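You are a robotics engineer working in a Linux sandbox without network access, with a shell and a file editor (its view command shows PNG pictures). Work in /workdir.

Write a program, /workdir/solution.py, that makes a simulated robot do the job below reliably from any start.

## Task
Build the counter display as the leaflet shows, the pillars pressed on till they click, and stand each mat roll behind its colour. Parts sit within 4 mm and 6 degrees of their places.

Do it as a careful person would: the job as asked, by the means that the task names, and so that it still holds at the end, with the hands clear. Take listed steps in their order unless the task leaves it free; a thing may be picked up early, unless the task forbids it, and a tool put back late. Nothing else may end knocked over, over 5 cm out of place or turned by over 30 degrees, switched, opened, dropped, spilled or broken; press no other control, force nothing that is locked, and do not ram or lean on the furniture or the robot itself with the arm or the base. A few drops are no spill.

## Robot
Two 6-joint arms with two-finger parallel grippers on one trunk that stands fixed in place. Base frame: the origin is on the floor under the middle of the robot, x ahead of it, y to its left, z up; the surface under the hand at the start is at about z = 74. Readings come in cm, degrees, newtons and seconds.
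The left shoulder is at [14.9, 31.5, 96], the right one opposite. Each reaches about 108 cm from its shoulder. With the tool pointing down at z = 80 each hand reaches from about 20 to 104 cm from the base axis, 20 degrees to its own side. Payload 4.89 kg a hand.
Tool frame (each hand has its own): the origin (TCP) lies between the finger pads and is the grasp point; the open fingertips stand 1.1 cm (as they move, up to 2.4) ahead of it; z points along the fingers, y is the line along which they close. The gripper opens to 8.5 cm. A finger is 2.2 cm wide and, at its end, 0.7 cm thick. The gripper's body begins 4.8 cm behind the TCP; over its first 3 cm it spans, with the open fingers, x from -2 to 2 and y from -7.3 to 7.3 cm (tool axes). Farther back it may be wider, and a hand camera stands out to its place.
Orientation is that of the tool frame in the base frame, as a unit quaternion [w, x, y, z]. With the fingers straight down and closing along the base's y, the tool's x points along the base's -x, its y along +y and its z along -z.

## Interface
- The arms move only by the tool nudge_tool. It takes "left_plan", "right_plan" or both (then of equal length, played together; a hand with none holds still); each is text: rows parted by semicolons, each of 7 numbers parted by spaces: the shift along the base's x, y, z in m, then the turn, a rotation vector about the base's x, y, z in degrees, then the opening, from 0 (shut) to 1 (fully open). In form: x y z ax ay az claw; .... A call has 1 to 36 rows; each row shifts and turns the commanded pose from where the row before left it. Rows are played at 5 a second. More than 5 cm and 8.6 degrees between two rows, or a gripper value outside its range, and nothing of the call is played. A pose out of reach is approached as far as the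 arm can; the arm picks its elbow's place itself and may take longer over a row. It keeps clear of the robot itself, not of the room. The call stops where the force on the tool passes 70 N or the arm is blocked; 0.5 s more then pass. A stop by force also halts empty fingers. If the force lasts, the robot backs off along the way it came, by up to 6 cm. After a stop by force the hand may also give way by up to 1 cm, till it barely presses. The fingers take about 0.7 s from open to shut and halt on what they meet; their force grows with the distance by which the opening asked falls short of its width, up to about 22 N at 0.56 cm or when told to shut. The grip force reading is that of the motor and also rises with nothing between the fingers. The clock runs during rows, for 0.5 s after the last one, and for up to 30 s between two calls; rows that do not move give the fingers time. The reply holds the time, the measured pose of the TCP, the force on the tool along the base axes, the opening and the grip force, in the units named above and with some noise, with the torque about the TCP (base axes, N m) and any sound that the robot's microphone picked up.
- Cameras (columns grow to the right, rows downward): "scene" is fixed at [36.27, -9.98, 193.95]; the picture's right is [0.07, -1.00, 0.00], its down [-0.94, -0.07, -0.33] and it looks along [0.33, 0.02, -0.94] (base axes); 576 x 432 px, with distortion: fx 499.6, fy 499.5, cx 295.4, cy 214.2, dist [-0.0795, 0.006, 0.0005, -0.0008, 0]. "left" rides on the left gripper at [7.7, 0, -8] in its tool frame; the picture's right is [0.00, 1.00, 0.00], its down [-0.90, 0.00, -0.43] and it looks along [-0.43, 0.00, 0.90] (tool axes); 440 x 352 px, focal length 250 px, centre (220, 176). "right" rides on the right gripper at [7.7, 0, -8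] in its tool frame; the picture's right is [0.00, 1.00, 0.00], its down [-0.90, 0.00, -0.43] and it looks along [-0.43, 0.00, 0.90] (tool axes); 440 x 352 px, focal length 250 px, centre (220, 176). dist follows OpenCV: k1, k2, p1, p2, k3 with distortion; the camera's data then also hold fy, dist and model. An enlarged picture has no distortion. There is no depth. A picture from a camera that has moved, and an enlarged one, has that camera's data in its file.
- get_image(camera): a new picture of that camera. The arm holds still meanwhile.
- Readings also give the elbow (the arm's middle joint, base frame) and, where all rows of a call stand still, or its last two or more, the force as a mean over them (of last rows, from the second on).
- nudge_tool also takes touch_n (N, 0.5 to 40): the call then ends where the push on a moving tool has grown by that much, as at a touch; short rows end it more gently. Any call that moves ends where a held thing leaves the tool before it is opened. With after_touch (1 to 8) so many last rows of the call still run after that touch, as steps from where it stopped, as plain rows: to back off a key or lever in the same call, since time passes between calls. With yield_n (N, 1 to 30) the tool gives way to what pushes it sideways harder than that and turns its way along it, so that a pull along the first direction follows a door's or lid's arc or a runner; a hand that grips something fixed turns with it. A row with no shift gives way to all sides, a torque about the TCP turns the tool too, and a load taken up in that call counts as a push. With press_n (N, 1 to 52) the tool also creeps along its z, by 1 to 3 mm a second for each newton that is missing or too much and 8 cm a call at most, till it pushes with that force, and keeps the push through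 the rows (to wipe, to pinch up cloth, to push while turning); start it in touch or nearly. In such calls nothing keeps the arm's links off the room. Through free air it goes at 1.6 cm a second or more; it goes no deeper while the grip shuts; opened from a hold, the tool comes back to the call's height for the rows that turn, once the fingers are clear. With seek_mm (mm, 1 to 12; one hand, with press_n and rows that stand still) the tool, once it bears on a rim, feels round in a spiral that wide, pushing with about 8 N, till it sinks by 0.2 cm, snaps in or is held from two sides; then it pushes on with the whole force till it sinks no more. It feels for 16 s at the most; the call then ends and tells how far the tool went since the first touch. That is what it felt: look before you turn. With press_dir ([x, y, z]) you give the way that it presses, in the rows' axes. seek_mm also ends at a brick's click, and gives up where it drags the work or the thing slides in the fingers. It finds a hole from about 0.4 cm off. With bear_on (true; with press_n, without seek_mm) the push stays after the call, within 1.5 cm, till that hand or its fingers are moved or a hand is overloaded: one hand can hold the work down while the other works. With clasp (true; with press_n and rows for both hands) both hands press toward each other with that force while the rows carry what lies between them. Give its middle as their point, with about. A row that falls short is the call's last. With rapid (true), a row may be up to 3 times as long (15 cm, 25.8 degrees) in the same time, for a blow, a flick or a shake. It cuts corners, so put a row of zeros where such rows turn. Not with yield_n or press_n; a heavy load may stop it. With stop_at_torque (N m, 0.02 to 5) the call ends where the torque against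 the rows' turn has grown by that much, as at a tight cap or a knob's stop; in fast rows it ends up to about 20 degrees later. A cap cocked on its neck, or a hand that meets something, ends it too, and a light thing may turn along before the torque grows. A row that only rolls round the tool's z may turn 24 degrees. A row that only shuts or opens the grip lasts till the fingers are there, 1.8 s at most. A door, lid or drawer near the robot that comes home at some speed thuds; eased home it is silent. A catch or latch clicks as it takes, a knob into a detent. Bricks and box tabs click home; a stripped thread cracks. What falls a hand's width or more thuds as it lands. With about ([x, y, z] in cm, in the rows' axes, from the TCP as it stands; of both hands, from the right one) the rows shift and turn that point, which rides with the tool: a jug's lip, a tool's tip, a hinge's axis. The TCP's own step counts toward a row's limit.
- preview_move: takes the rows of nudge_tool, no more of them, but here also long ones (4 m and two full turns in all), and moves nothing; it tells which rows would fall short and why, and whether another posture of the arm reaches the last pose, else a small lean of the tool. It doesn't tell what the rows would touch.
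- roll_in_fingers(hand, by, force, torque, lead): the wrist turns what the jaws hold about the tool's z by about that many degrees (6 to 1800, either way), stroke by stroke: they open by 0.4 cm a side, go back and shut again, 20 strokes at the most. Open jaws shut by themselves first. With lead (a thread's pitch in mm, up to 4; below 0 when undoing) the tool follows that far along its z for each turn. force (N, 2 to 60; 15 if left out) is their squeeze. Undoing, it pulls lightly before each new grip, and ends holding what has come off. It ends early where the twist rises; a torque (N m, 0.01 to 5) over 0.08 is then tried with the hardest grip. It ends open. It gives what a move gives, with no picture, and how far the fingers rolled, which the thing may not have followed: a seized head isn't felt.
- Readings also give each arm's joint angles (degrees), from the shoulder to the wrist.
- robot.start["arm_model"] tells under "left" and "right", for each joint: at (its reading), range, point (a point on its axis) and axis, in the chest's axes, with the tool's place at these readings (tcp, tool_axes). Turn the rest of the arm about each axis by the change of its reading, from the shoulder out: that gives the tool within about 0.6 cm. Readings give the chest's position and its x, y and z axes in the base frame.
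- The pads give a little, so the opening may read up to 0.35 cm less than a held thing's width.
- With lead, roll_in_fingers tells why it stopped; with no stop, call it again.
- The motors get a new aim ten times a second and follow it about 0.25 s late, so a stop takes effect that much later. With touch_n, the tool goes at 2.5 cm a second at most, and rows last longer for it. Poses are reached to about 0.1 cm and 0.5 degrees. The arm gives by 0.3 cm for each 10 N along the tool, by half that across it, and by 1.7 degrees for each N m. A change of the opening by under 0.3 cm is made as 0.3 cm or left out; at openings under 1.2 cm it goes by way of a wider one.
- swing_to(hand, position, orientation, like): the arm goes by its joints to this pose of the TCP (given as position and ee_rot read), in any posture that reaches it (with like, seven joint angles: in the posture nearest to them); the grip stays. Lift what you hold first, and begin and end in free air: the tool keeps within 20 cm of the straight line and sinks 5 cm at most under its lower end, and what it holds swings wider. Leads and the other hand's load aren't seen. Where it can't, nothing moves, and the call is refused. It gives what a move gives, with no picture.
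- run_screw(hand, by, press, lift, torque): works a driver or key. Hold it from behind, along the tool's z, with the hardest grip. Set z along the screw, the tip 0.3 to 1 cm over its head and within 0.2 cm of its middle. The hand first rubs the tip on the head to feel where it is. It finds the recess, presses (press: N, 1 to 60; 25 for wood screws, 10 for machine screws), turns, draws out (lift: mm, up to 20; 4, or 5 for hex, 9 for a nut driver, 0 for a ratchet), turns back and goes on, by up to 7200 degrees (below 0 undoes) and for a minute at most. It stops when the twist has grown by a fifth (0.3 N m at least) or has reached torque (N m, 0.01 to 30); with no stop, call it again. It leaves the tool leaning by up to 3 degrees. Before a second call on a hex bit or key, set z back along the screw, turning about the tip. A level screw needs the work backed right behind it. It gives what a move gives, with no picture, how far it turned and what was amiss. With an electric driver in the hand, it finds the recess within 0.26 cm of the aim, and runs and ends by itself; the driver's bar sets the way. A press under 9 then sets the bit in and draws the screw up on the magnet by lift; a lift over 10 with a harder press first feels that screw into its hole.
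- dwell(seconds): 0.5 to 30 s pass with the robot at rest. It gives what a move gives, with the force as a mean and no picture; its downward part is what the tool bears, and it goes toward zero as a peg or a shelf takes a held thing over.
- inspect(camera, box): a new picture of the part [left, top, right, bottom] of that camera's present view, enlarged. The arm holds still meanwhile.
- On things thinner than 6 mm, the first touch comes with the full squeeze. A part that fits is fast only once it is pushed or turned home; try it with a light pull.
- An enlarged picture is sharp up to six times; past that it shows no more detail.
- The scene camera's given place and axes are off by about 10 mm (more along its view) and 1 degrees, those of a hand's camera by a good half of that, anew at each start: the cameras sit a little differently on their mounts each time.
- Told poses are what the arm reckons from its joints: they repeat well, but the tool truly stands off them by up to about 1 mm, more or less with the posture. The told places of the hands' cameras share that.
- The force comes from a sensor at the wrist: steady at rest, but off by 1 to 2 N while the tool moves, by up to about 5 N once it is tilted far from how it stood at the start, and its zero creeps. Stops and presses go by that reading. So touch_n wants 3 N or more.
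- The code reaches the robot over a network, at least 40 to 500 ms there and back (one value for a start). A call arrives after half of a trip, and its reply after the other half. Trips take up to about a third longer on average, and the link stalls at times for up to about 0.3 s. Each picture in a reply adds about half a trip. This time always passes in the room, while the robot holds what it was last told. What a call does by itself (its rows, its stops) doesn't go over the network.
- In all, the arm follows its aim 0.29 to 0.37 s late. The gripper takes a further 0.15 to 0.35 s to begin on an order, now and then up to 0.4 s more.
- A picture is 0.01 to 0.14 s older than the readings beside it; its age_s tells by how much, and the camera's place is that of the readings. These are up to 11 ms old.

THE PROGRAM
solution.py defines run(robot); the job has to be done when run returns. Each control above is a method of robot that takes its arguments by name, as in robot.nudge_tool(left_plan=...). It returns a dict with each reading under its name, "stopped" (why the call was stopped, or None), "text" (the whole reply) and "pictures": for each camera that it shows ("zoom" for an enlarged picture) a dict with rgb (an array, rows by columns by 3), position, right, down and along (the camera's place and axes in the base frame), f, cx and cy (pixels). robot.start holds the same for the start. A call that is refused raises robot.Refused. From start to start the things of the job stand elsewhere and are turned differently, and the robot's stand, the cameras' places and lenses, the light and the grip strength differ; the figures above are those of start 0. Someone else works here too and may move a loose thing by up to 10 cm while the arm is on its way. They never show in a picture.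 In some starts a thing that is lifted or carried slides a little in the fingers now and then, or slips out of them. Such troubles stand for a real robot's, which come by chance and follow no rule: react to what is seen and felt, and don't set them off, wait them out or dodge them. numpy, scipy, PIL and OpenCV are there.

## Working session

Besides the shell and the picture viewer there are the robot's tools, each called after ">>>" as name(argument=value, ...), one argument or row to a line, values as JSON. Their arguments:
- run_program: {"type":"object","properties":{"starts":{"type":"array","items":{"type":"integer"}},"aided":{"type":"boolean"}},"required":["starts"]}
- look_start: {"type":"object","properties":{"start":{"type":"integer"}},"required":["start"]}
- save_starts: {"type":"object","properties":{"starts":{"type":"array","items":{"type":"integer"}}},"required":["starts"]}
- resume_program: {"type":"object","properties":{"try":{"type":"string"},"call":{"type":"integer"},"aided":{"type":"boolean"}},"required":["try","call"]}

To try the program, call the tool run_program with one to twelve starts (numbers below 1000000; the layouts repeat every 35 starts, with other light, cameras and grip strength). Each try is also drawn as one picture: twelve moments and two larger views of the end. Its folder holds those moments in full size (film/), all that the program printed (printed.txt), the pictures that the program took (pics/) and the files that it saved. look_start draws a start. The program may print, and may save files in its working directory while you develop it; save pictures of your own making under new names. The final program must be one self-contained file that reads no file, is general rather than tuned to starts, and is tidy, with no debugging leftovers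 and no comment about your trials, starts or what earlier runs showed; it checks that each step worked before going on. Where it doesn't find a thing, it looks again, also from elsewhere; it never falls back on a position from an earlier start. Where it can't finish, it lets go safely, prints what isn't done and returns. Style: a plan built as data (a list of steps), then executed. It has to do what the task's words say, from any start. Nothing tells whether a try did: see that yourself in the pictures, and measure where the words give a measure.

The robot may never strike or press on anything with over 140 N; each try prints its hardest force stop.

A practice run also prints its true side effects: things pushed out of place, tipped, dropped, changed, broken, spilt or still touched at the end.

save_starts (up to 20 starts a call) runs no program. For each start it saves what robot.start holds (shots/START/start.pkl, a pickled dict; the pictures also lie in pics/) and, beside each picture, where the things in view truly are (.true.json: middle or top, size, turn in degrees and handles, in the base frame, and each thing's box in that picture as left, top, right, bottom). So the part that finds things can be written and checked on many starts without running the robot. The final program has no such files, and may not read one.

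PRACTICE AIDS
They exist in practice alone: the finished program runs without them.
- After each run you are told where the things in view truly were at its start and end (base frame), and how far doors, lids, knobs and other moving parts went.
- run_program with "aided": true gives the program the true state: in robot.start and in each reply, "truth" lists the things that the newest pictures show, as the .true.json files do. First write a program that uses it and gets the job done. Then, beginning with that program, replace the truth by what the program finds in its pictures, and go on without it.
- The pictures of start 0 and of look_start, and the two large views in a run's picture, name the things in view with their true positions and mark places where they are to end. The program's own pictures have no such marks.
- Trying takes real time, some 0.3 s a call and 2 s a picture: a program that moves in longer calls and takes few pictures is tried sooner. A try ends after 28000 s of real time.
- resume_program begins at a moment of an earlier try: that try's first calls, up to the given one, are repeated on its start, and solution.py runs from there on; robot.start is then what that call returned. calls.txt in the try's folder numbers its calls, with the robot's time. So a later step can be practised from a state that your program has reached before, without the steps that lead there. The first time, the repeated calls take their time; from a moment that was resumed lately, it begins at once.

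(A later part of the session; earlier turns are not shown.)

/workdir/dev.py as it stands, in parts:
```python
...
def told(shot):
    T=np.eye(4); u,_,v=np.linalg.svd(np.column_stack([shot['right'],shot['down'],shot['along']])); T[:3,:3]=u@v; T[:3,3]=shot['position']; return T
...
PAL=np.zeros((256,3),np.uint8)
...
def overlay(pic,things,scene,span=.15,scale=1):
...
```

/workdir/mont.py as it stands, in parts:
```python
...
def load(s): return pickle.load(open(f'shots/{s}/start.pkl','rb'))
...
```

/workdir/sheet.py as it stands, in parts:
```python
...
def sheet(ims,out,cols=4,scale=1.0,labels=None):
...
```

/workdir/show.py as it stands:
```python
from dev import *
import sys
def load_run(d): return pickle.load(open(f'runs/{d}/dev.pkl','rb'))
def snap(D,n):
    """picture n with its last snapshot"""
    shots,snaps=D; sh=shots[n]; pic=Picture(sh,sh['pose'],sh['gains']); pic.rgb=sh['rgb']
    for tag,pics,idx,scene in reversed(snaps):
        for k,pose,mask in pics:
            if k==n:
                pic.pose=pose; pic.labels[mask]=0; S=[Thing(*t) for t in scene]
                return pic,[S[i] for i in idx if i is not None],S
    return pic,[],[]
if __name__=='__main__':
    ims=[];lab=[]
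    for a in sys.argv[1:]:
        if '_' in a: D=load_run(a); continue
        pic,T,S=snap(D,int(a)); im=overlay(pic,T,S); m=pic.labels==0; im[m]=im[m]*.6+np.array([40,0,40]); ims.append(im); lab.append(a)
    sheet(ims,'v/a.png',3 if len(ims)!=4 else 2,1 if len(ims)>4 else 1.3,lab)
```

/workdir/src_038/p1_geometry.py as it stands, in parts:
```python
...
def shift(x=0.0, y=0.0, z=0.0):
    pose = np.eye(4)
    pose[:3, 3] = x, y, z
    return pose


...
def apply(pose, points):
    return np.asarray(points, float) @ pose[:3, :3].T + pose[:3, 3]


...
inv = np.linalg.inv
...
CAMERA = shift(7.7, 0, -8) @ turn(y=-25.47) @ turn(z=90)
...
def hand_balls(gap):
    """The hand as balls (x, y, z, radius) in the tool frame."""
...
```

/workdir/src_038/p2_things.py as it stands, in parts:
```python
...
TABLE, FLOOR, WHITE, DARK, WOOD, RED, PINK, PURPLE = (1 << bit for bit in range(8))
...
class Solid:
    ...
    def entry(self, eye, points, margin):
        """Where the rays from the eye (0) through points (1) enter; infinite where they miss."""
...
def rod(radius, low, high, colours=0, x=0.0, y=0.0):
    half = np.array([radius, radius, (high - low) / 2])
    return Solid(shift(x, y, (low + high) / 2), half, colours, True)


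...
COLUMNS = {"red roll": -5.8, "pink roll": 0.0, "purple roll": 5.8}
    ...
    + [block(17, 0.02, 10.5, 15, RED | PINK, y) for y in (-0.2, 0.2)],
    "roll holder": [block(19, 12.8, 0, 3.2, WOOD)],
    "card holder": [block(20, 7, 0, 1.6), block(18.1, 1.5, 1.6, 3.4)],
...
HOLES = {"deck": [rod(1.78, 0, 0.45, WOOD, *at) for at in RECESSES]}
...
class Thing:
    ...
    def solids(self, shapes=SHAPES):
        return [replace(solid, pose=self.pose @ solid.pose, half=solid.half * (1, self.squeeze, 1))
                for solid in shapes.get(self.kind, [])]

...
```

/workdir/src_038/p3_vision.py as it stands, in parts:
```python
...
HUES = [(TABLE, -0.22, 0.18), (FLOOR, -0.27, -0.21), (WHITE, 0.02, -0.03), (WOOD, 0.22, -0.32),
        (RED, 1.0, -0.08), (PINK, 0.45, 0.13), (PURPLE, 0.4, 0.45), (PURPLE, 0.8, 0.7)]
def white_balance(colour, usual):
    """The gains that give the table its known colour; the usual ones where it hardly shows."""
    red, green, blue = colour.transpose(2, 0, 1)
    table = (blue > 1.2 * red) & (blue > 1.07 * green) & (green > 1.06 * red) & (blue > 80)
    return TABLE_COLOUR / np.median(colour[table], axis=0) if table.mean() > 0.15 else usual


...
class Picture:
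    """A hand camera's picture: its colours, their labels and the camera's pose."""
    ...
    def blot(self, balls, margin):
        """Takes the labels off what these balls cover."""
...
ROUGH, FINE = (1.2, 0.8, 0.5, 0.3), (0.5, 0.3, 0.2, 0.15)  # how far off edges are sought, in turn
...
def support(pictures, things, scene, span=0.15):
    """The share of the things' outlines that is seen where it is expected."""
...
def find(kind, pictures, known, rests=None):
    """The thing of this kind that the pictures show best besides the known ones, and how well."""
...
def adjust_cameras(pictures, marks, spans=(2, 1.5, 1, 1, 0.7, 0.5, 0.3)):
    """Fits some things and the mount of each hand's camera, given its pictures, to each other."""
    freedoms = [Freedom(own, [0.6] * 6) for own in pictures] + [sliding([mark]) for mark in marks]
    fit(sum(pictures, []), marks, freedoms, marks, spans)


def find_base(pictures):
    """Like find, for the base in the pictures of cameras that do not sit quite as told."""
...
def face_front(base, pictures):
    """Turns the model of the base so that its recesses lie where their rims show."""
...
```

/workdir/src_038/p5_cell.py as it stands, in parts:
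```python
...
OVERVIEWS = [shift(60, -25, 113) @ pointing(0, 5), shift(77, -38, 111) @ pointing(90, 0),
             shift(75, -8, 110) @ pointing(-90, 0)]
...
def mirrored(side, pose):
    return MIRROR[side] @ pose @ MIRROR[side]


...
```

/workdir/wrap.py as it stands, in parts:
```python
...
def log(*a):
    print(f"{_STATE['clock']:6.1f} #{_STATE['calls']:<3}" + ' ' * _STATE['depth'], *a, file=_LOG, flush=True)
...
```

```bash
cd /workdir && cat dev.py && sed -n 1,140p src/p4_motion.py
```

```text
import glob,pickle,time,numpy as np,cv2
from sheet import sheet
np.set_printoptions(precision=2,suppress=True,linewidth=170)
exec(''.join(open(f).read() for f in sorted(glob.glob('/workdir/src/p*.py'))))
STARTS=(1,2,3,5,6,9,10,11,14,17,18,22)
def told(shot):
    T=np.eye(4); u,_,v=np.linalg.svd(np.column_stack([shot['right'],shot['down'],shot['along']])); T[:3,:3]=u@v; T[:3,3]=shot['position']; return T
def dataset(s):
    S=pickle.load(open(f'/workdir/runs/008_start{s}/shots.pkl','rb')); P=[]
    for side in('right','left'):
        q=[p for p in S if p['side']==side]
        off=np.mean([(told(p)@inv(CAMERA))[:3,3]-p['p'] for p in q],0)
        for p in q:
            cam=shift(*-off)@told(p); pic=Picture(p,cam,np.ones(3,np.float32)); pic.side=side; pic.tag=p['tag']; pic.rgb=p['rgb']; pic.told=cam.copy()
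            b=hand_balls(p['gap']); b[:,:3]=apply(cam@inv(CAMERA),b[:,:3]); pic.blot(b,0.5); P.append(pic)
    T={(t['name'],tuple(t['centre'])):t for p in S for t in p['truth']}
    return P,list(T.values())
PAL=np.zeros((256,3),np.uint8)
for k,c in zip((TABLE,FLOOR,WHITE,DARK,WOOD,RED,PINK,PURPLE),((90,130,220),(0,120,0),(255,255,255),(60,60,60),(220,160,60),(255,0,0),(255,150,200),(130,0,200))): PAL[k]=c
def overlay(pic,things,scene,span=.15,scale=1):
    im=cv2.resize(pic.rgb,None,fx=scale,fy=scale,interpolation=cv2.INTER_CUBIC)
    for t in things:
        if t.kind=='card holder': continue
        P,N,C=expected_edges(pic,t,scene)
        if not len(P): continue
        o,seen=measure_edges(pic,P,N,C,span)
        for u,a,b in zip(pic.project(P)[0],o,seen):
            cv2.circle(im,tuple(np.int32((u+.5)*scale).tolist()),1,(0,255,0) if np.isfinite(a) else (255,0,255) if b else (255,255,0),-1)
    return im


# ---------------------------------------------------------------- the arms

def camera_pose(shot):
    pose = shift(*shot["position"])
    axes = np.column_stack([shot["right"], shot["down"], shot["along"]])
    pose[:3, :3] = Rotation.from_matrix(axes).as_matrix()
    return pose


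class Arm:
    """One arm: its readings, its camera and what it holds."""

    def __init__(self, robot, side):
        self.robot, self.side = robot, side
        self.load, self.in_hand = None, None
        self.grip, self.origin = None, None  # which grip the load is held with, and where it was
        self.heard = ""
        self.mount, self.hand_margin = np.eye(4), 0.7
        self.gains = np.ones(3, np.float32)
        self.read(robot.start)
        self.opening = self.gap
        told_tool = camera_pose(robot.start["pictures"][side]) @ inv(CAMERA)
        self.camera_shift = shift(*self.tool[:3, 3] - told_tool[:3, 3])

    def read(self, reply):
        w, x, y, z = reply[self.side + "_ee_rot"]
        tool = shift(*reply[self.side + "_position"])
        tool[:3, :3] = Rotation.from_quat([x, y, z, w]).as_matrix()
        self.set_tool(tool)
        self.gap = reply[self.side + "_finger_gap"]
        self.heard += str(reply.get("heard") or "")

    def call(self, control, **arguments):
        try:
            return getattr(self.robot, control)(**arguments)
        except self.robot.Refused as refusal:
            raise Trouble(f"refused: {refusal}") from None

    def set_tool(self, tool):
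        self.tool = tool
        if self.load:
            self.load.pose = tool @ self.in_hand

    def hold(self, thing):
        self.load = thing
        self.in_hand = inv(self.tool) @ thing.pose if thing else None

    def holds(self, part):
        width = HANDLING[part.kind].width
        return 0.8 * width - 0.2 < self.gap < width + 0.4

    def check_load(self):
        if self.load and not self.holds(self.load):
            raise Trouble(f"the {self.load.kind} has slipped out of the fingers")

    def carried(self):
        """The balls of hand and load in the tool frame."""
        load = Thing(self.load.kind, self.in_hand).solids()[:2] if self.load else []
        return np.vstack([hand_balls(self.gap)] + [solid.balls() for solid in load])

    def balls(self, tool=None):
        centres, radii = arm_balls(self.side, self.tool if tool is None else tool, self.carried())
        return np.nan_to_num(np.column_stack([centres[0], radii]))

    def load_rows(self):
        """Which of the balls belong to the load."""
        return slice(len(hand_balls(0)), len(self.carried()))

    def play(self, poses, opening=None, **options):
        """Goes through these poses; tells whether the motion was stopped on the way."""
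        self.opening = self.opening if opening is None else opening
        claw = min(self.opening / FULL_GAP, 1)
        rows = [" ".join(f"{value:.5f}" for value in (*(b - a)[:3, 3] / 100, *turn_between(a, b), claw))
                for a, b in zip([self.tool] + poses, poses)]
        for first in range(0, len(rows), 36):
            plan = {self.side + "_plan": "; ".join(rows[first:first + 36])}
            reply = self.call("nudge_tool", **plan, **options)
            self.read(reply)
            self.check_load()
            if reply["stopped"]:
                return True
        return False

    def take_way(self, way, opening=None):
        if self.play(way + way[-1:], opening) or distance(self.tool, way[-1]) > 1.5:
            raise Trouble("the arm was stopped on its way")

    def go(self, goal, step=2.0):
        self.take_way(straight(self.tool, goal, step))

    def feel(self, goal, force, step=0.5):
        """Goes straight on till the goal or a touch; tells whether it touched."""
        return self.play(straight(self.tool, goal, step), touch_n=force)

    def seek(self, force):
        """Feels round for the way in, then pushes straight down with this force."""
        self.play([self.tool] * 3, press_n=force, press_dir=[0, 0, -1], seek_mm=6)

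    def set_opening(self, opening):
        self.play([self.tool], opening)

    def picture(self, around=None):
        """A picture of the hand's camera, enlarged around these points if any are given."""
        if around is None:
            shot = self.call("get_image", camera=self.side)["pictures"][self.side]
        else:
            shot = self.call("inspect", camera=self.side, box=self.box_around(around))["pictures"]["zoom"]
        camera = self.camera_shift @ camera_pose(shot)
        self.set_tool(camera @ inv(CAMERA))
        picture = Picture(shot, camera @ self.mount, self.gains)
        hand = hand_balls(self.gap)
        picture.blot(np.column_stack([apply(self.tool, hand[:, :3]), hand[:, 3]]), self.hand_margin)
        self.gains = picture.gains
        return picture

    def box_around(self, points):
        whole = self.robot.start["pictures"][self.side]
        size = np.array(whole["rgb"].shape[1::-1])
        local = apply(inv(self.tool @ CAMERA @ self.mount), points)
        pixels = whole["f"] * local[:, :2] / np.maximum(local[:, 2:], 1) + (whole["cx"], whole["cy"])
        low, high = (pixels.min(0) - 12).clip(0, size), (pixels.max(0) + 12).clip(0, size)
        extent = size * np.clip(((high - low) / size).max(), 0.2, 1)
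        corner = ((low + high - extent) / 2).clip(0, size - extent)
        return [int(value) for value in (*corner, *(corner + extent))]


# ---------------------------------------------------------------- keeping clear

FAR = 4.0


def clearance(side, tools, carried, things, other_arm=None):
    """For each tool pose the least gap to the things and the other arm; -inf if out of reach."""
    tools = np.reshape(tools, (-1, 4, 4))
    gaps, within = np.full(len(tools), -np.inf), reachable(side, tools)
    if not within.any():
        return gaps
    centres, radii = arm_balls(side, tools[within], carried)
```

```bash
cd /workdir && cat > t60.py <<'E'
from show import *
D=load_run(sys.argv[1]); shots=D[0]
ims=[];lab=[]
for n in range(14):
    s=shots[n]; p=Picture(s,s['pose'],s['gains']); p.rgb=s['rgb']
    ims.append(s['rgb']); lab.append(str(n))
sheet(ims,'v/a.png',4,.9,lab)
E
python3 t60.py 038_start78
```

```text
(no output)
```

View /workdir/v/a.png

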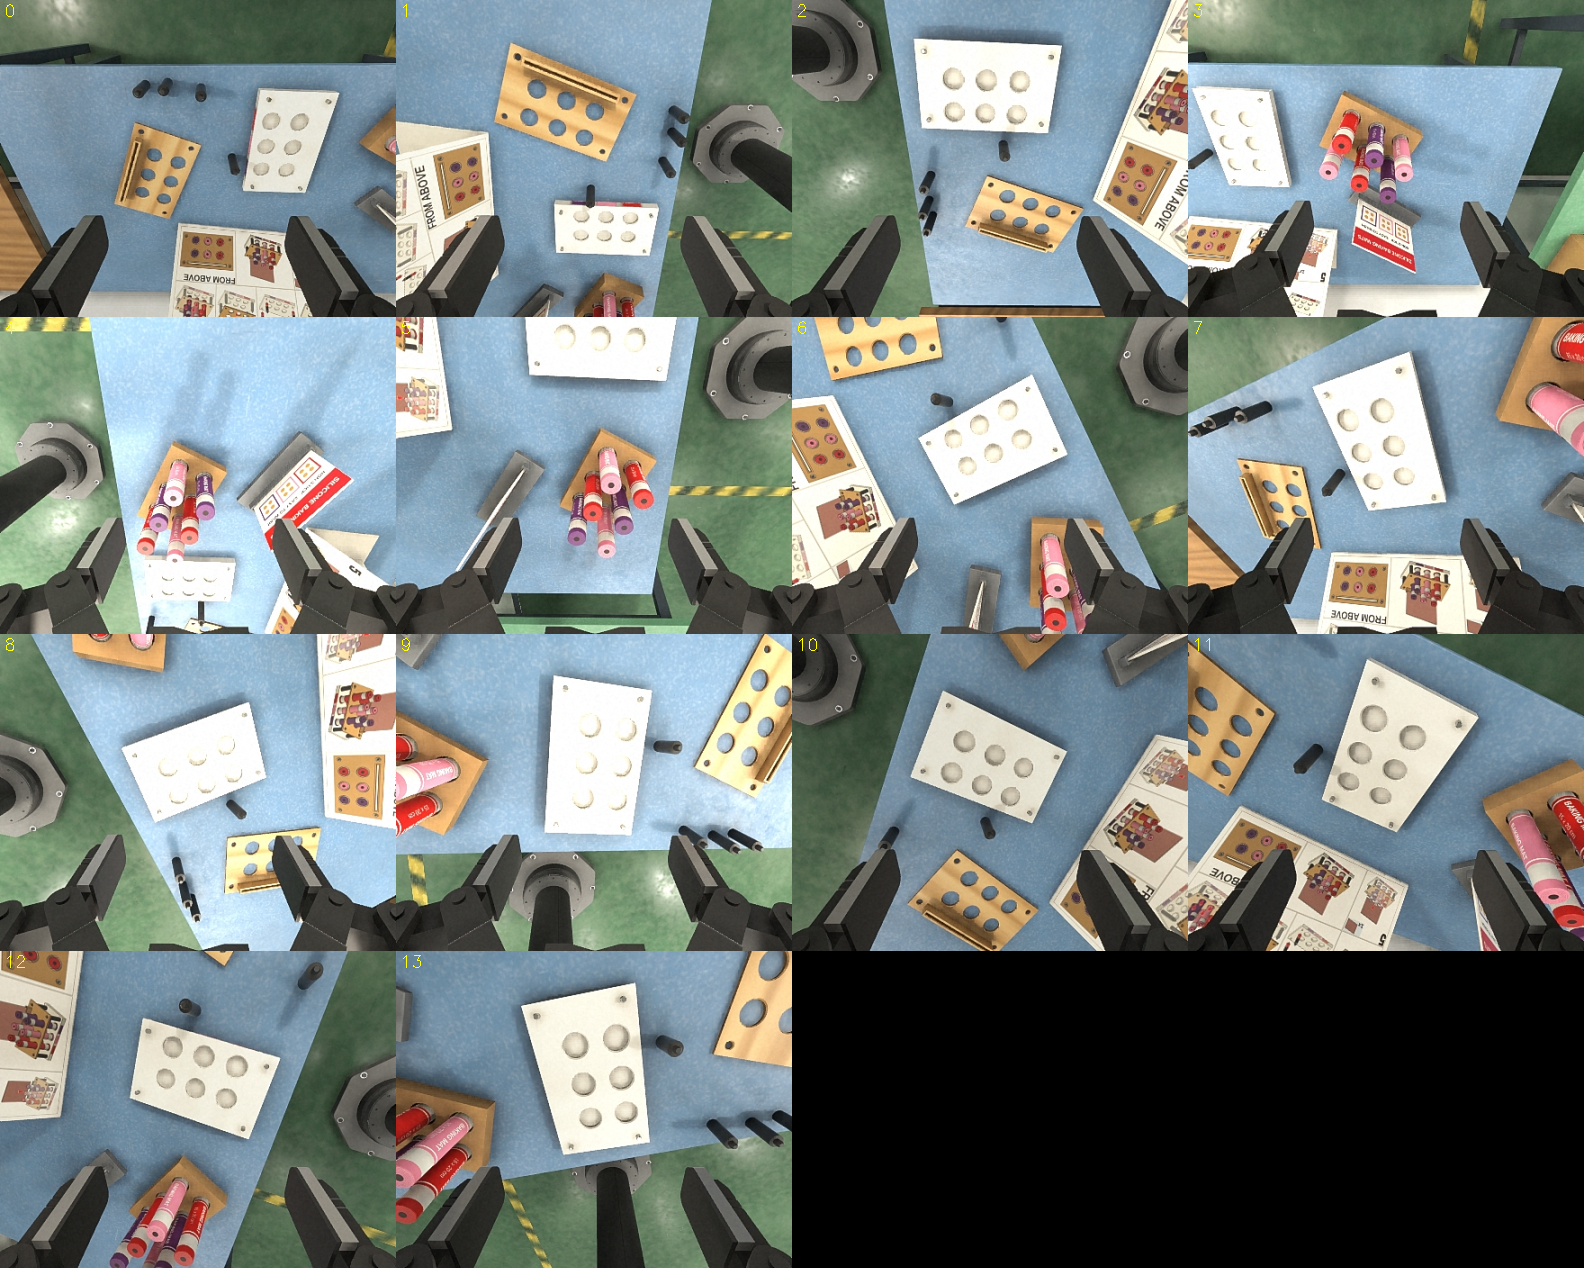

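```bash
cd /workdir && cat > t61.py <<'E'
from show import *
def calib(run, first=0):
    shots=load_run(run)[0]
    G={'right':[],'left':[]}
    offs={}
    for k,side in ((0,'right'),(3,'left')):
        offs[side]=shift(*(mirrored(side,OVERVIEWS[0])-told(shots[k])@inv(CAMERA))[:3,3])
    for n,side in enumerate(['right']*3+['left']*7+['right']*4):
        s=shots[n]; c=offs[side]@told(s); p=Picture(s,c,s['gains']); p.rgb=s['rgb']; p.n=n; p.truth=s['truth']
        b=hand_balls(8.5); p.blot(np.column_stack([apply(c@inv(CAMERA),b[:,:3]),b[:,3]]),.7); G[side].append(p)
    score,base=find_base([G['right'][:3],G['left'][:3]])
    every=G['right']+G['left']
    adjust_cameras(G.values(),[base]); face_front(base,every)
    s2,deck=find('deck',every,[base]); marks=[base,deck] if s2>.3 else [base]
    adjust_cameras(G.values(),marks,FINE)
    return G,marks,score
if __name__=='__main__':
    G,marks,score=calib(sys.argv[1]); base=marks[0]
    print(score,[support(o,[base],marks) for o in G.values()])
    ims=[];lab=[]
    for p in sorted(G['right']+G['left'],key=lambda p:p.n):
        print(p.n,p.gains,round(support([p],[base],marks),2))
        if p.n in map(int,sys.argv[2:]):
            ims+= [overlay(p,marks,marks),PAL[p.labels]]; lab+=[str(p.n)]*2
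    if ims: sheet(ims,'v/a.png',4,1,lab)
E
python3 t61.py 038_start78 3 6 7 9 11 13
```

```text
0.41508908705277875 [np.float64(0.9781420765027322), np.float64(0.4663951120162933)]
0 [1.06 1.07 1.12] 0.87
1 [0.92 0.93 0.98] 0.92
2 [0.87 0.9  0.95] 0.92
3 [0.8  0.82 0.87] 0.44
4 [0.68 0.7  0.75] 0.12
5 [0.81 0.84 0.89] 0.67
6 [0.87 0.9  0.95] 0.89
7 [0.88 0.9  0.96] 0.93
8 [0.72 0.75 0.8 ] 0.0
9 [0.74 0.78 0.83] 0.0
10 [1.14 1.14 1.2 ] 0.93
11 [1.13 1.12 1.18] 0.95
12 [1.1  1.1  1.16] 0.94
13 [1.   1.02 1.08] 0.94
```

View /workdir/v/a.png

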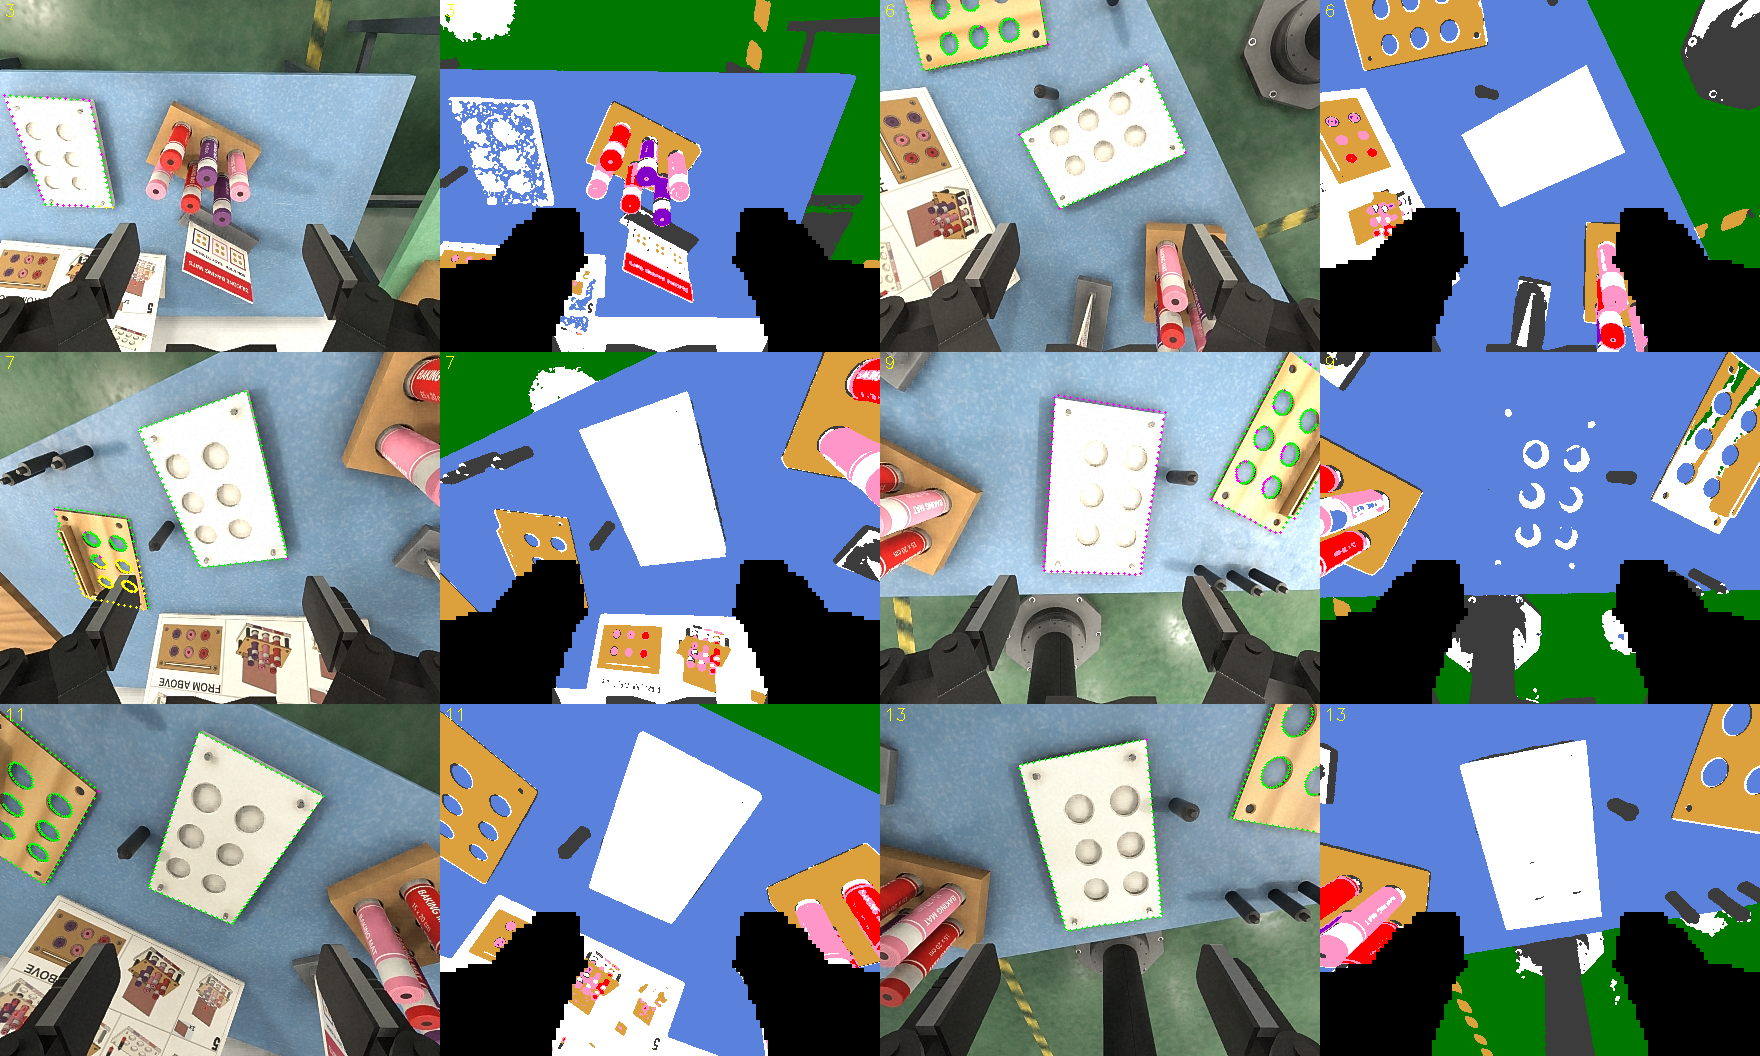

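```bash
cd /workdir && cat > t62.py <<'E'
from show import *
rows=[]
for d in sorted(glob.glob('runs/0[23]*_*')):
    try: shots,snaps=load_run(d[5:])
    except Exception: continue
    if len(shots)<14: continue
    st=int(d.split('start')[1].split('_')[0]) if d.split('start')[1].split('_')[0].isdigit() else -1
    g=np.array([s['gains'] for s in shots]); clip=np.array([(s['rgb'].min(2)>248).mean() for s in shots])
    rows.append((st,d[5:],g[:,1].min(),np.median(g[:,1]),g[:,1].max(),np.log(g[:,2]/g[:,0]).min(),np.log(g[:,2]/g[:,0]).max(),clip.max()))
seen=set()
for r in sorted(rows,key=lambda r:r[2]):
    if r[0] in seen: continue
    seen.add(r[0]); print(r[1],*(f'{v:.2f}' for v in r[2:]))
E
python3 t62.py
```

```text
038_start75 0.66 0.98 1.31 -0.16 0.05 0.10
032_start36 0.66 0.85 1.69 -0.12 0.05 0.30
032_start40 0.66 1.11 1.44 -0.09 0.06 0.10
038_start78 0.67 0.92 1.15 0.05 0.12 0.12
025_start7 0.68 0.89 1.38 -0.07 0.10 0.12
027_start17 0.68 1.06 1.42 -0.02 0.07 0.18
025_start12 0.70 0.96 1.75 -0.07 0.08 0.08
035_start45 0.70 0.92 1.50 -0.09 0.08 0.08
032_start59 0.71 0.93 1.36 -0.03 0.08 0.18
027_start6 0.72 1.10 1.42 -0.15 -0.01 0.14
038_start70 0.72 0.94 1.40 0.02 0.15 0.11
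024_start18 0.72 1.07 1.37 -0.09 0.12 0.05
027_start2 0.73 1.17 1.48 -0.03 0.08 0.11
036_start48 0.73 0.95 1.49 -0.11 -0.00 0.18
038_start71 0.74 0.90 1.40 -0.07 0.07 0.09
038_start80 0.74 0.95 1.27 -0.13 0.02 0.20
038_start79 0.75 0.95 1.49 -0.19 0.10 0.06
032_start39 0.75 1.04 1.36 -0.06 0.08 0.06
025_start14 0.75 1.06 1.78 -0.12 0.02 0.11
032_start50 0.76 0.99 1.29 -0.09 0.07 0.07
037_start49 0.76 0.96 1.50 -0.09 0.07 0.05
032_start38 0.76 0.99 1.70 -0.06 0.12 0.08
037_start56 0.77 1.15 1.73 -0.12 0.05 0.08
024_start3 0.77 1.22 1.60 -0.04 0.09 0.07
024_start9 0.77 0.96 1.52 -0.16 0.05 0.17
038_start77 0.77 0.96 1.47 -0.07 0.05 0.07
025_start10 0.77 1.06 1.47 -0.12 0.07 0.04
032_start41 0.78 0.97 1.44 -0.12 0.06 0.05
031_start20 0.78 1.02 1.50 -0.02 0.14 0.08
037_start53 0.78 0.94 1.22 -0.01 0.18 0.07
038_start73 0.78 0.96 1.55 -0.12 -0.01 0.11
031_start15 0.78 0.96 1.33 -0.09 0.04 0.19
035_start43 0.78 1.02 1.23 -0.03 0.17 0.05
037_start52 0.79 1.05 1.42 -0.10 0.12 0.07
027_start16 0.79 1.01 1.36 -0.12 0.02 0.06
027_start0 0.79 1.04 1.37 -0.16 -0.01 0.15
038_start76 0.80 1.07 1.30 -0.11 0.01 0.06
038_start74 0.80 1.19 1.58 -0.06 0.02 0.07
027_start11 0.80 0.97 1.83 -0.02 0.07 0.05
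035_start47 0.81 0.95 1.52 -0.10 0.01 0.07
032_start46 0.81 1.02 1.29 0.02 0.15 0.02
032_start42 0.81 1.15 1.56 -0.07 0.11 0.02
031_start21 0.82 1.11 1.65 -0.18 0.05 0.05
037_start57 0.82 1.13 1.56 -0.06 0.05 0.08
024_start5 0.83 1.29 1.76 -0.06 0.05 0.06
032_start35 0.83 1.21 1.80 -0.03 0.12 0.14
027_start19 0.84 1.26 1.81 -0.08 0.03 0.12
025_start4 0.84 1.03 1.40 -0.07 0.04 0.02
038_start72 0.84 1.23 1.91 -0.12 0.02 0.06
031_start23 0.85 1.17 1.61 -0.17 0.00 0.05
038_start54 0.85 1.03 1.33 -0.07 0.06 0.08
025_start8 0.86 1.05 1.78 -0.08 0.03 0.04
031_start24 0.86 0.98 1.23 -0.03 0.07 0.09
036_start44 0.87 1.05 1.92 -0.06 0.13 0.07
024_start1 0.87 1.18 1.94 -0.14 0.03 0.05
031_start22 0.88 1.32 1.86 -0.03 0.16 0.06
032_start55 0.89 1.10 1.65 -0.09 0.03 0.04
025_start13 0.89 1.35 1.75 -0.09 0.06 0.02
032_start37 0.89 1.10 1.46 -0.08 0.02 0.04
037_start51 0.90 1.26 1.82 -0.10 0.01 0.03
```

```bash
cd /workdir && cat > t63.py <<'E'
from show import *
shots=load_run('038_start78')[0]
for n,pts in ((9,[(170,150),(250,200),(400,100),(395,70),(375,130),(300,230),(50,130),(10,170),(40,120)]),(3,[(20,130),(60,110),(90,180)]),(8,[(170,170),(300,270),(330,255)]),(4,[(200,280),(210,170),(330,170),(100,100)])):
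    c=cv2.GaussianBlur(np.float32(shots[n]['rgb']),(0,0),.7)
    print(n,shots[n]['gains'],[tuple(np.int32(c[y,x]).tolist()) for x,y in pts])
h=np.bincount(shots[9]['rgb'][...,1].ravel(),minlength=256); print(h[225:])
h=np.bincount(np.uint8(cv2.GaussianBlur(np.float32(shots[9]['rgb']),(0,0),.7)[...,1]).ravel(),minlength=256); print(h[225:])
for r in ('038_start75','032_start36','032_start40','025_start7','027_start17'):
    S=load_run(r)[0]; s=min(S,key=lambda s:s['gains'][1]); c=cv2.GaussianBlur(np.float32(s['rgb']),(0,0),.7)
    print(r,s['gains'],[np.bincount(np.uint8(c[...,k]).ravel(),minlength=256)[238:] for k in (0,2)])
E
python3 t63.py
```

```text
9 [0.74 0.78 0.83] [(252, 252, 252), (254, 253, 253), (254, 254, 212), (254, 253, 180), (251, 252, 210), (186, 217, 242), (186, 137, 87), (248, 182, 195), (192, 141, 88)]
3 [0.8  0.82 0.87] [(253, 254, 254), (254, 254, 254), (252, 253, 253)]
8 [0.72 0.75 0.8 ] [(252, 252, 252), (187, 144, 94), (120, 118, 111)]
4 [0.68 0.7  0.75] [(254, 254, 254), (170, 127, 88), (221, 190, 184), (182, 198, 171)]
[  423   420   394   355   332   299   312   297   339   280   322   322   293   312   288   303   294   288   318   273   287   292   289   285   305   463   781  1548
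  2566  3524 13798]
[  370   411   362   311   325   295   323   332   341   324   349   286   353   401   364   340   344   347   308   376   366   331   335   378   362   410   667  1690
  4800 12975     0]
038_start75 [0.68 0.66 0.71] [array([  404,   403,   377,   338,   405,   420,   455,   508,   504,   509,   589,   657,   786,  1254,  3454, 10068, 29595,     0]), array([   65,    64,    68,    78,    93,    72,    65,    94,    84,    98,   124,   178,   445,  1684,  5815, 14590, 35416,     0])]
032_start36 [0.68 0.66 0.71] [array([  563,   580,   631,   675,   745,   808,   853,   986,  1035,  1017,  1115,  1201,  1368,  1431,  1960,  6746, 33436,     0]), array([  321,   364,   385,   394,   377,   373,   390,   431,   426,   426,   535,   678,   988,  2182,  5904, 15410, 37401,     0])]
032_start40 [0.67 0.66 0.71] [array([0, 0, 0, 0, 0, 0, 0, 0, 0, 0, 0, 0, 0, 0, 0, 0, 0, 0]), array([  259,   293,   264,   321,   344,   360,   413,   398,   491,   562,   639,   726,   811,  1454,  6439, 24435, 78912,     0])]
025_start7 [0.66 0.68 0.71] [array([  596,   598,   612,   617,   645,   691,   773,   799,   794,   761,   797,   831,   882,  1039,  1237,  2965, 40296,     0]), array([  158,   178,   175,   218,   214,   176,   205,   204,   281,   368,   556,   724,   835,  1186,  2613,  9483, 45659,     0])]
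027_start17 [0.67 0.68 0.72] [array([ 560,  559,  495,  473,  447,  436,  507,  471,  457,  485,  475,  537,  704,  976, 1789, 3919, 8600,    0]), array([  402,   421,   440,   489,   542,   627,   685,   776,   888,  1051,  1335,  1757,  2792,  4635,  7379, 11490, 10976,     0])]
```

```bash
cd /workdir && cat > t64.py <<'E'
# pictures with class maps taken from well-fitting models
from show import *
rng=np.random.default_rng(0); out=[]; seen=set()
for d in sorted(glob.glob('runs/03[1258]_*')+glob.glob('runs/02[57]_*'),reverse=True):
    st=d.split('_',1)[1]
    if st in seen: continue
    try: shots,snaps=load_run(d[5:])
    except Exception: continue
    if len(shots)<40: continue
    seen.add(st)
    loc=[s for s in snaps if s[0]=='locate'][:1]; rest=[s for s in snaps if s[0] in('sight','check','settle')]
    rest=sorted(rest,key=lambda s:shots[s[1][0][0]]['gains'][1] if s[1] else 9)
    for tag,pics,idx,scene in loc+rest[:3]+[rest[k] for k in rng.choice(len(rest),3)]:
        S=[Thing(*t) for t in scene if t[0]!='unseen']
        for k,pose,mask in pics[:6 if tag=='locate' else 1]:
            sh=shots[k]; p=Picture(sh,pose,sh['gains']); eye=pose[:3,3]
            rays=p.rays(2); pts=eye+rays.reshape(-1,3)@pose[:3,:3].T
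            sol=[(t,s) for t in S for s in t.solids()]
            E=np.array([s.entry(eye,pts,.02*bool(s.colours)) for t,s in sol]); near=E.argmin(0); hit=np.isfinite(E.min(0))
            col=np.array([s.colours if t.kind in('base','pillar','deck','roll holder',*COLUMNS) else 0 for t,s in sol])[near]*hit
            for t in S:
                for h in t.solids(HOLES): col[np.isfinite(h.entry(eye,pts,.25))&(col==WOOD)]=0
                if t.kind=='roll holder':
                    for x in(-5.8,0,5.8):
                        for y in(-2.9,2.9):
                            h=rod(2.6,2.9,3.3,0,x,y); h=replace(h,pose=t.pose@h.pose); col[np.isfinite(h.entry(eye,pts,0))&(col==WOOD)]=0
            way=pts-eye; tt=(74-eye[2])/np.minimum(way[:,2],-1e-6); P=eye+way*tt[:,None]
            col[~hit&(P[:,0]>70)&(P[:,0]<105)&(np.abs(P[:,1])<42)]=TABLE
            col=np.uint8(col.reshape(rays.shape[:2])); col[mask[1::2,1::2][:col.shape[0],:col.shape[1]]]=0
            K=np.ones((3,3),np.uint8); col[(cv2.erode(col,K)!=col)|(cv2.dilate(col,K)!=col)]=0
            out.append((d[5:],k,sh['rgb'],col,sh['gains']))
pickle.dump(out,open('labelset.pkl','wb')); print(len(out),len(seen))
E
time python3 t64.py
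```

```text
Traceback (most recent call last):
  File "/workdir/t64.py", line 13, in <module>
    for tag,pics,idx,scene in loc+rest[:3]+[rest[k] for k in rng.choice(len(rest),3)]:
                                                             ~~~~~~~~~~^^^^^^^^^^^^^
  File "numpy/random/_generator.pyx", line 864, in numpy.random._generator.Generator.choice
ValueError: a must be a positive integer unless no samples are taken

real	0m11.835s
user	0m11.880s
sys	0m0.152s
```

```bash
cd /workdir && sed -i 's/if len(shots)<40: continue/if len(shots)<40 or len(snaps)<10: continue/' t64.py && time python3 t64.py && cat > t65.py <<'E'
from show import *
DS=pickle.load(open('labelset.pkl','rb'))
NAMES=dict(zip((TABLE,FLOOR,WHITE,DARK,WOOD,RED,PINK,PURPLE),'table floor white dark wood red pink purple'.split()))
def evaluate(labeller,k=1,cast=(1,1,1),step=2):
    acc={c:[] for c in NAMES}; conf={c:np.zeros(256) for c in NAMES}
    for run,n,rgb,col,g in DS[::step]:
        f=np.float32(k*np.array(cast)); raw=np.uint8(np.where((rgb>=250)&(f<1),rgb,(rgb*f).clip(0,255))+.5) if (f!=1).any() else rgb
        lab=labeller(raw,np.float32(g/f))[1::2,1::2][:col.shape[0],:col.shape[1]]
        for c in NAMES:
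            m=col==c
            if m.sum()>25: acc[c].append(((lab[m]==c).mean(),run,n)); conf[c]+=np.bincount(lab[m],minlength=256)/m.sum()
    return acc,conf
def current(raw,g): return Picture(dict(rgb=raw,f=1,cx=0,cy=0),np.eye(4),g).labels
def report(labeller,**k):
    acc,conf=evaluate(labeller,**k); print(k,' | '.join(f"{NAMES[c]} {np.mean([a[0] for a in acc[c]]):.3f} bad {np.mean([a[0]<.5 for a in acc[c]]):.3f}" for c in acc if acc[c]),flush=True); return acc,conf
if __name__=='__main__':
    for k in (dict(),dict(k=1.2,cast=(1.06,1,.97)),dict(k=1.2,cast=(.97,1,1.06)),dict(k=.75)):
        acc,conf=report(current,**k)
        for c in acc:
            if acc[c]: print('    ',NAMES[c],{NAMES[j]:round(conf[c][j]/conf[c].sum(),3) for j in NAMES if j!=c and conf[c][j]/conf[c].sum()>.004})
E
time python3 t65.py
```

```text
612 51
{} table 0.993 bad 0.003 | white 0.981 bad 0.008 | dark 0.945 bad 0.008 | wood 0.971 bad 0.011 | red 0.831 bad 0.000 | pink 0.976 bad 0.000 | purple 0.856 bad 0.012
     table {'dark': np.float64(0.005)}
     white {'dark': np.float64(0.017)}
     dark {'table': np.float64(0.007), 'white': np.float64(0.013), 'wood': np.float64(0.035)}
     wood {'table': np.float64(0.005), 'white': np.float64(0.02)}
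     red {'white': np.float64(0.024), 'pink': np.float64(0.142)}
     pink {'white': np.float64(0.021)}
     purple {'white': np.float64(0.049), 'dark': np.float64(0.023), 'pink': np.float64(0.07)}
{'k': 1.2, 'cast': (1.06, 1, 0.97)} table 0.993 bad 0.003 | white 0.815 bad 0.195 | dark 0.941 bad 0.012 | wood 0.879 bad 0.096 | red 0.826 bad 0.000 | pink 0.925 bad 0.044 | purple 0.857 bad 0.012
     table {'dark': np.float64(0.005)}
     white {'table': np.float64(0.168), 'dark': np.float64(0.015)}
     dark {'table': np.float64(0.007), 'white': np.float64(0.018), 'wood': np.float64(0.034)}
     wood {'table': np.float64(0.009), 'floor': np.float64(0.042), 'white': np.float64(0.067)}
     red {'white': np.float64(0.039), 'pink': np.float64(0.132)}
     pink {'table': np.float64(0.007), 'white': np.float64(0.067)}
     purple {'table': np.float64(0.004), 'white': np.float64(0.047), 'dark': np.float64(0.023), 'pink': np.float64(0.068)}
{'k': 1.2, 'cast': (0.97, 1, 1.06)} table 0.975 bad 0.016 | white 0.981 bad 0.004 | dark 0.927 bad 0.021 | wood 0.913 bad 0.068 | red 0.827 bad 0.000 | pink 0.959 bad 0.007 | purple 0.863 bad 0.012
     table {'floor': np.float64(0.015), 'white': np.float64(0.005)}
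     white {'dark': np.float64(0.014)}
     dark {'table': np.float64(0.025), 'white': np.float64(0.016), 'wood': np.float64(0.031)}
     wood {'table': np.float64(0.005), 'white': np.float64(0.078)}
     red {'white': np.float64(0.03), 'pink': np.float64(0.138)}
     pink {'white': np.float64(0.038)}
     purple {'white': np.float64(0.05), 'dark': np.float64(0.022), 'pink': np.float64(0.065)}
{'k': 0.75} table 0.984 bad 0.003 | white 0.862 bad 0.116 | dark 0.937 bad 0.021 | wood 0.991 bad 0.007 | red 0.836 bad 0.000 | pink 0.963 bad 0.015 | purple 0.828 bad 0.060
     table {'floor': np.float64(0.009), 'dark': np.float64(0.005)}
     white {'floor': np.float64(0.026), 'dark': np.float64(0.017), 'wood': np.float64(0.069), 'pink': np.float64(0.026)}
     dark {'table': np.float64(0.006), 'white': np.float64(0.011), 'wood': np.float64(0.042)}
     wood {'table': np.float64(0.005)}
     red {'white': np.float64(0.012), 'wood': np.float64(0.006), 'pink': np.float64(0.147)}
     pink {'white': np.float64(0.014), 'wood': np.float64(0.004), 'red': np.float64(0.017)}
     purple {'white': np.float64(0.044), 'dark': np.float64(0.021), 'wood': np.float64(0.007), 'pink': np.float64(0.099)}
real	4m56.399s
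user	4m53.986s
sys	0m1.118s

real	0m19.241s
user	0m16.632s
sys	0m2.763s
```

```bash
cd /workdir && cat > t66.py <<'E'
from t65 import *
def make(give,level=248):
    def lab(raw,g):
        c=cv2.GaussianBlur(np.float32(raw),(0,0),.7); gains=white_balance(c,g); clipped=c>level; colour=c*gains
        logs=np.log(colour+6); misfit=[]
        for _,a,b in HUES:
            L=logs-np.float32([a,0,b]); L=L+give*clipped*(np.maximum(np.maximum(L[...,0],L[...,1]),L[...,2])[...,None]-L)
            misfit.append((L[...,0]-L[...,1])**2+(L[...,2]-L[...,1])**2)
        labels=np.array([h[0] for h in HUES],np.uint8)[np.argmin(misfit,0)]
        light,blueness=colour.mean(2),logs[...,2]-logs[...,0]
        labels[(labels == WHITE) & (blueness > 0.08) & (light < 215)&~clipped[...,0]] = TABLE
        labels[(labels & (WHITE | TABLE) > 0) & (light < 112 - 115 * blueness.clip(0, 0.5))] = DARK
        labels[clipped.all(2)]=WHITE
        return labels
    return lab
for give in map(float,sys.argv[1:]):
    print(give)
    for k in (dict(),dict(k=1.2,cast=(1.06,1,.97)),dict(k=1.2,cast=(.97,1,1.06))):
        acc,conf=report(make(np.float32(give)),**k)
        for c in (TABLE,WHITE,WOOD,PINK):
            if acc[c]: print('    ',NAMES[c],{NAMES[j]:float(round(conf[c][j]/conf[c].sum(),3)) for j in NAMES if j!=c and conf[c][j]/conf[c].sum()>.004})
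E
(python3 t66.py 0 0.6 > o1.txt & python3 t66.py 0.8 0.95 > o2.txt; wait); cat o1.txt o2.txt
```

```text
0.0
{} table 0.993 bad 0.003 | white 0.981 bad 0.008 | dark 0.945 bad 0.008 | wood 0.971 bad 0.011 | red 0.831 bad 0.000 | pink 0.976 bad 0.000 | purple 0.856 bad 0.012
     table {'dark': 0.005}
     white {'dark': 0.017}
     wood {'table': 0.005, 'white': 0.02}
     pink {'white': 0.021}
{'k': 1.2, 'cast': (1.06, 1, 0.97)} table 0.990 bad 0.003 | white 0.981 bad 0.004 | dark 0.941 bad 0.012 | wood 0.879 bad 0.096 | red 0.826 bad 0.000 | pink 0.925 bad 0.044 | purple 0.857 bad 0.012
     table {'white': 0.004, 'dark': 0.005}
     white {'dark': 0.015}
     wood {'table': 0.005, 'floor': 0.042, 'white': 0.071}
     pink {'white': 0.074}
{'k': 1.2, 'cast': (0.97, 1, 1.06)} table 0.975 bad 0.016 | white 0.981 bad 0.004 | dark 0.927 bad 0.021 | wood 0.913 bad 0.068 | red 0.827 bad 0.000 | pink 0.959 bad 0.007 | purple 0.863 bad 0.012
     table {'floor': 0.015, 'white': 0.005}
     white {'dark': 0.014}
     wood {'table': 0.005, 'white': 0.078}
     pink {'white': 0.038}
0.6
{} table 0.993 bad 0.003 | white 0.981 bad 0.008 | dark 0.945 bad 0.008 | wood 0.986 bad 0.007 | red 0.831 bad 0.000 | pink 0.978 bad 0.000 | purple 0.856 bad 0.012
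     table {'dark': 0.005}
     white {'dark': 0.017}
     wood {'table': 0.005, 'white': 0.006}
     pink {'white': 0.019}
{'k': 1.2, 'cast': (1.06, 1, 0.97)} table 0.990 bad 0.003 | white 0.982 bad 0.004 | dark 0.941 bad 0.012 | wood 0.950 bad 0.029 | red 0.831 bad 0.000 | pink 0.970 bad 0.000 | purple 0.857 bad 0.012
     table {'dark': 0.005}
     white {'dark': 0.015}
     wood {'table': 0.005, 'floor': 0.01, 'white': 0.032}
     pink {'white': 0.029}
{'k': 1.2, 'cast': (0.97, 1, 1.06)} table 0.975 bad 0.023 | white 0.981 bad 0.004 | dark 0.927 bad 0.021 | wood 0.951 bad 0.029 | red 0.830 bad 0.000 | pink 0.973 bad 0.000 | purple 0.863 bad 0.012
     table {'floor': 0.018}
     white {'dark': 0.014}
     wood {'table': 0.005, 'white': 0.04}
     pink {'white': 0.024}
0.8
{} table 0.993 bad 0.003 | white 0.980 bad 0.008 | dark 0.945 bad 0.008 | wood 0.989 bad 0.007 | red 0.835 bad 0.000 | pink 0.979 bad 0.000 | purple 0.856 bad 0.012
     table {'dark': 0.005}
     white {'dark': 0.017}
     wood {'table': 0.005}
     pink {'white': 0.018}
{'k': 1.2, 'cast': (1.06, 1, 0.97)} table 0.990 bad 0.003 | white 0.981 bad 0.004 | dark 0.941 bad 0.012 | wood 0.966 bad 0.011 | red 0.845 bad 0.000 | pink 0.974 bad 0.000 | purple 0.857 bad 0.012
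     table {'dark': 0.005}
     white {'dark': 0.015}
     wood {'table': 0.005, 'white': 0.023}
     pink {'white': 0.021}
{'k': 1.2, 'cast': (0.97, 1, 1.06)} table 0.986 bad 0.003 | white 0.977 bad 0.008 | dark 0.927 bad 0.021 | wood 0.964 bad 0.018 | red 0.840 bad 0.000 | pink 0.975 bad 0.000 | purple 0.863 bad 0.012
     table {'floor': 0.008}
     white {'table': 0.006, 'dark': 0.014}
     wood {'table': 0.005, 'white': 0.028}
     pink {'white': 0.018, 'purple': 0.004}
0.95
{} table 0.993 bad 0.003 | white 0.952 bad 0.021 | dark 0.945 bad 0.008 | wood 0.990 bad 0.007 | red 0.837 bad 0.000 | pink 0.979 bad 0.000 | purple 0.856 bad 0.012
     table {'dark': 0.005}
     white {'dark': 0.017, 'wood': 0.022, 'red': 0.006}
     wood {'table': 0.005}
     pink {'white': 0.018}
{'k': 1.2, 'cast': (1.06, 1, 0.97)} table 0.990 bad 0.003 | white 0.889 bad 0.058 | dark 0.941 bad 0.012 | wood 0.974 bad 0.011 | red 0.849 bad 0.000 | pink 0.977 bad 0.000 | purple 0.857 bad 0.012
     table {'dark': 0.005}
     white {'dark': 0.015, 'wood': 0.049, 'red': 0.041}
     wood {'table': 0.005, 'white': 0.016}
     pink {'white': 0.017}
{'k': 1.2, 'cast': (0.97, 1, 1.06)} table 0.991 bad 0.003 | white 0.964 bad 0.008 | dark 0.927 bad 0.021 | wood 0.968 bad 0.011 | red 0.844 bad 0.000 | pink 0.971 bad 0.000 | purple 0.863 bad 0.012
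     table {}
     white {'table': 0.007, 'dark': 0.014, 'wood': 0.008}
     wood {'table': 0.005, 'white': 0.021}
     pink {'white': 0.016, 'purple': 0.01}
```

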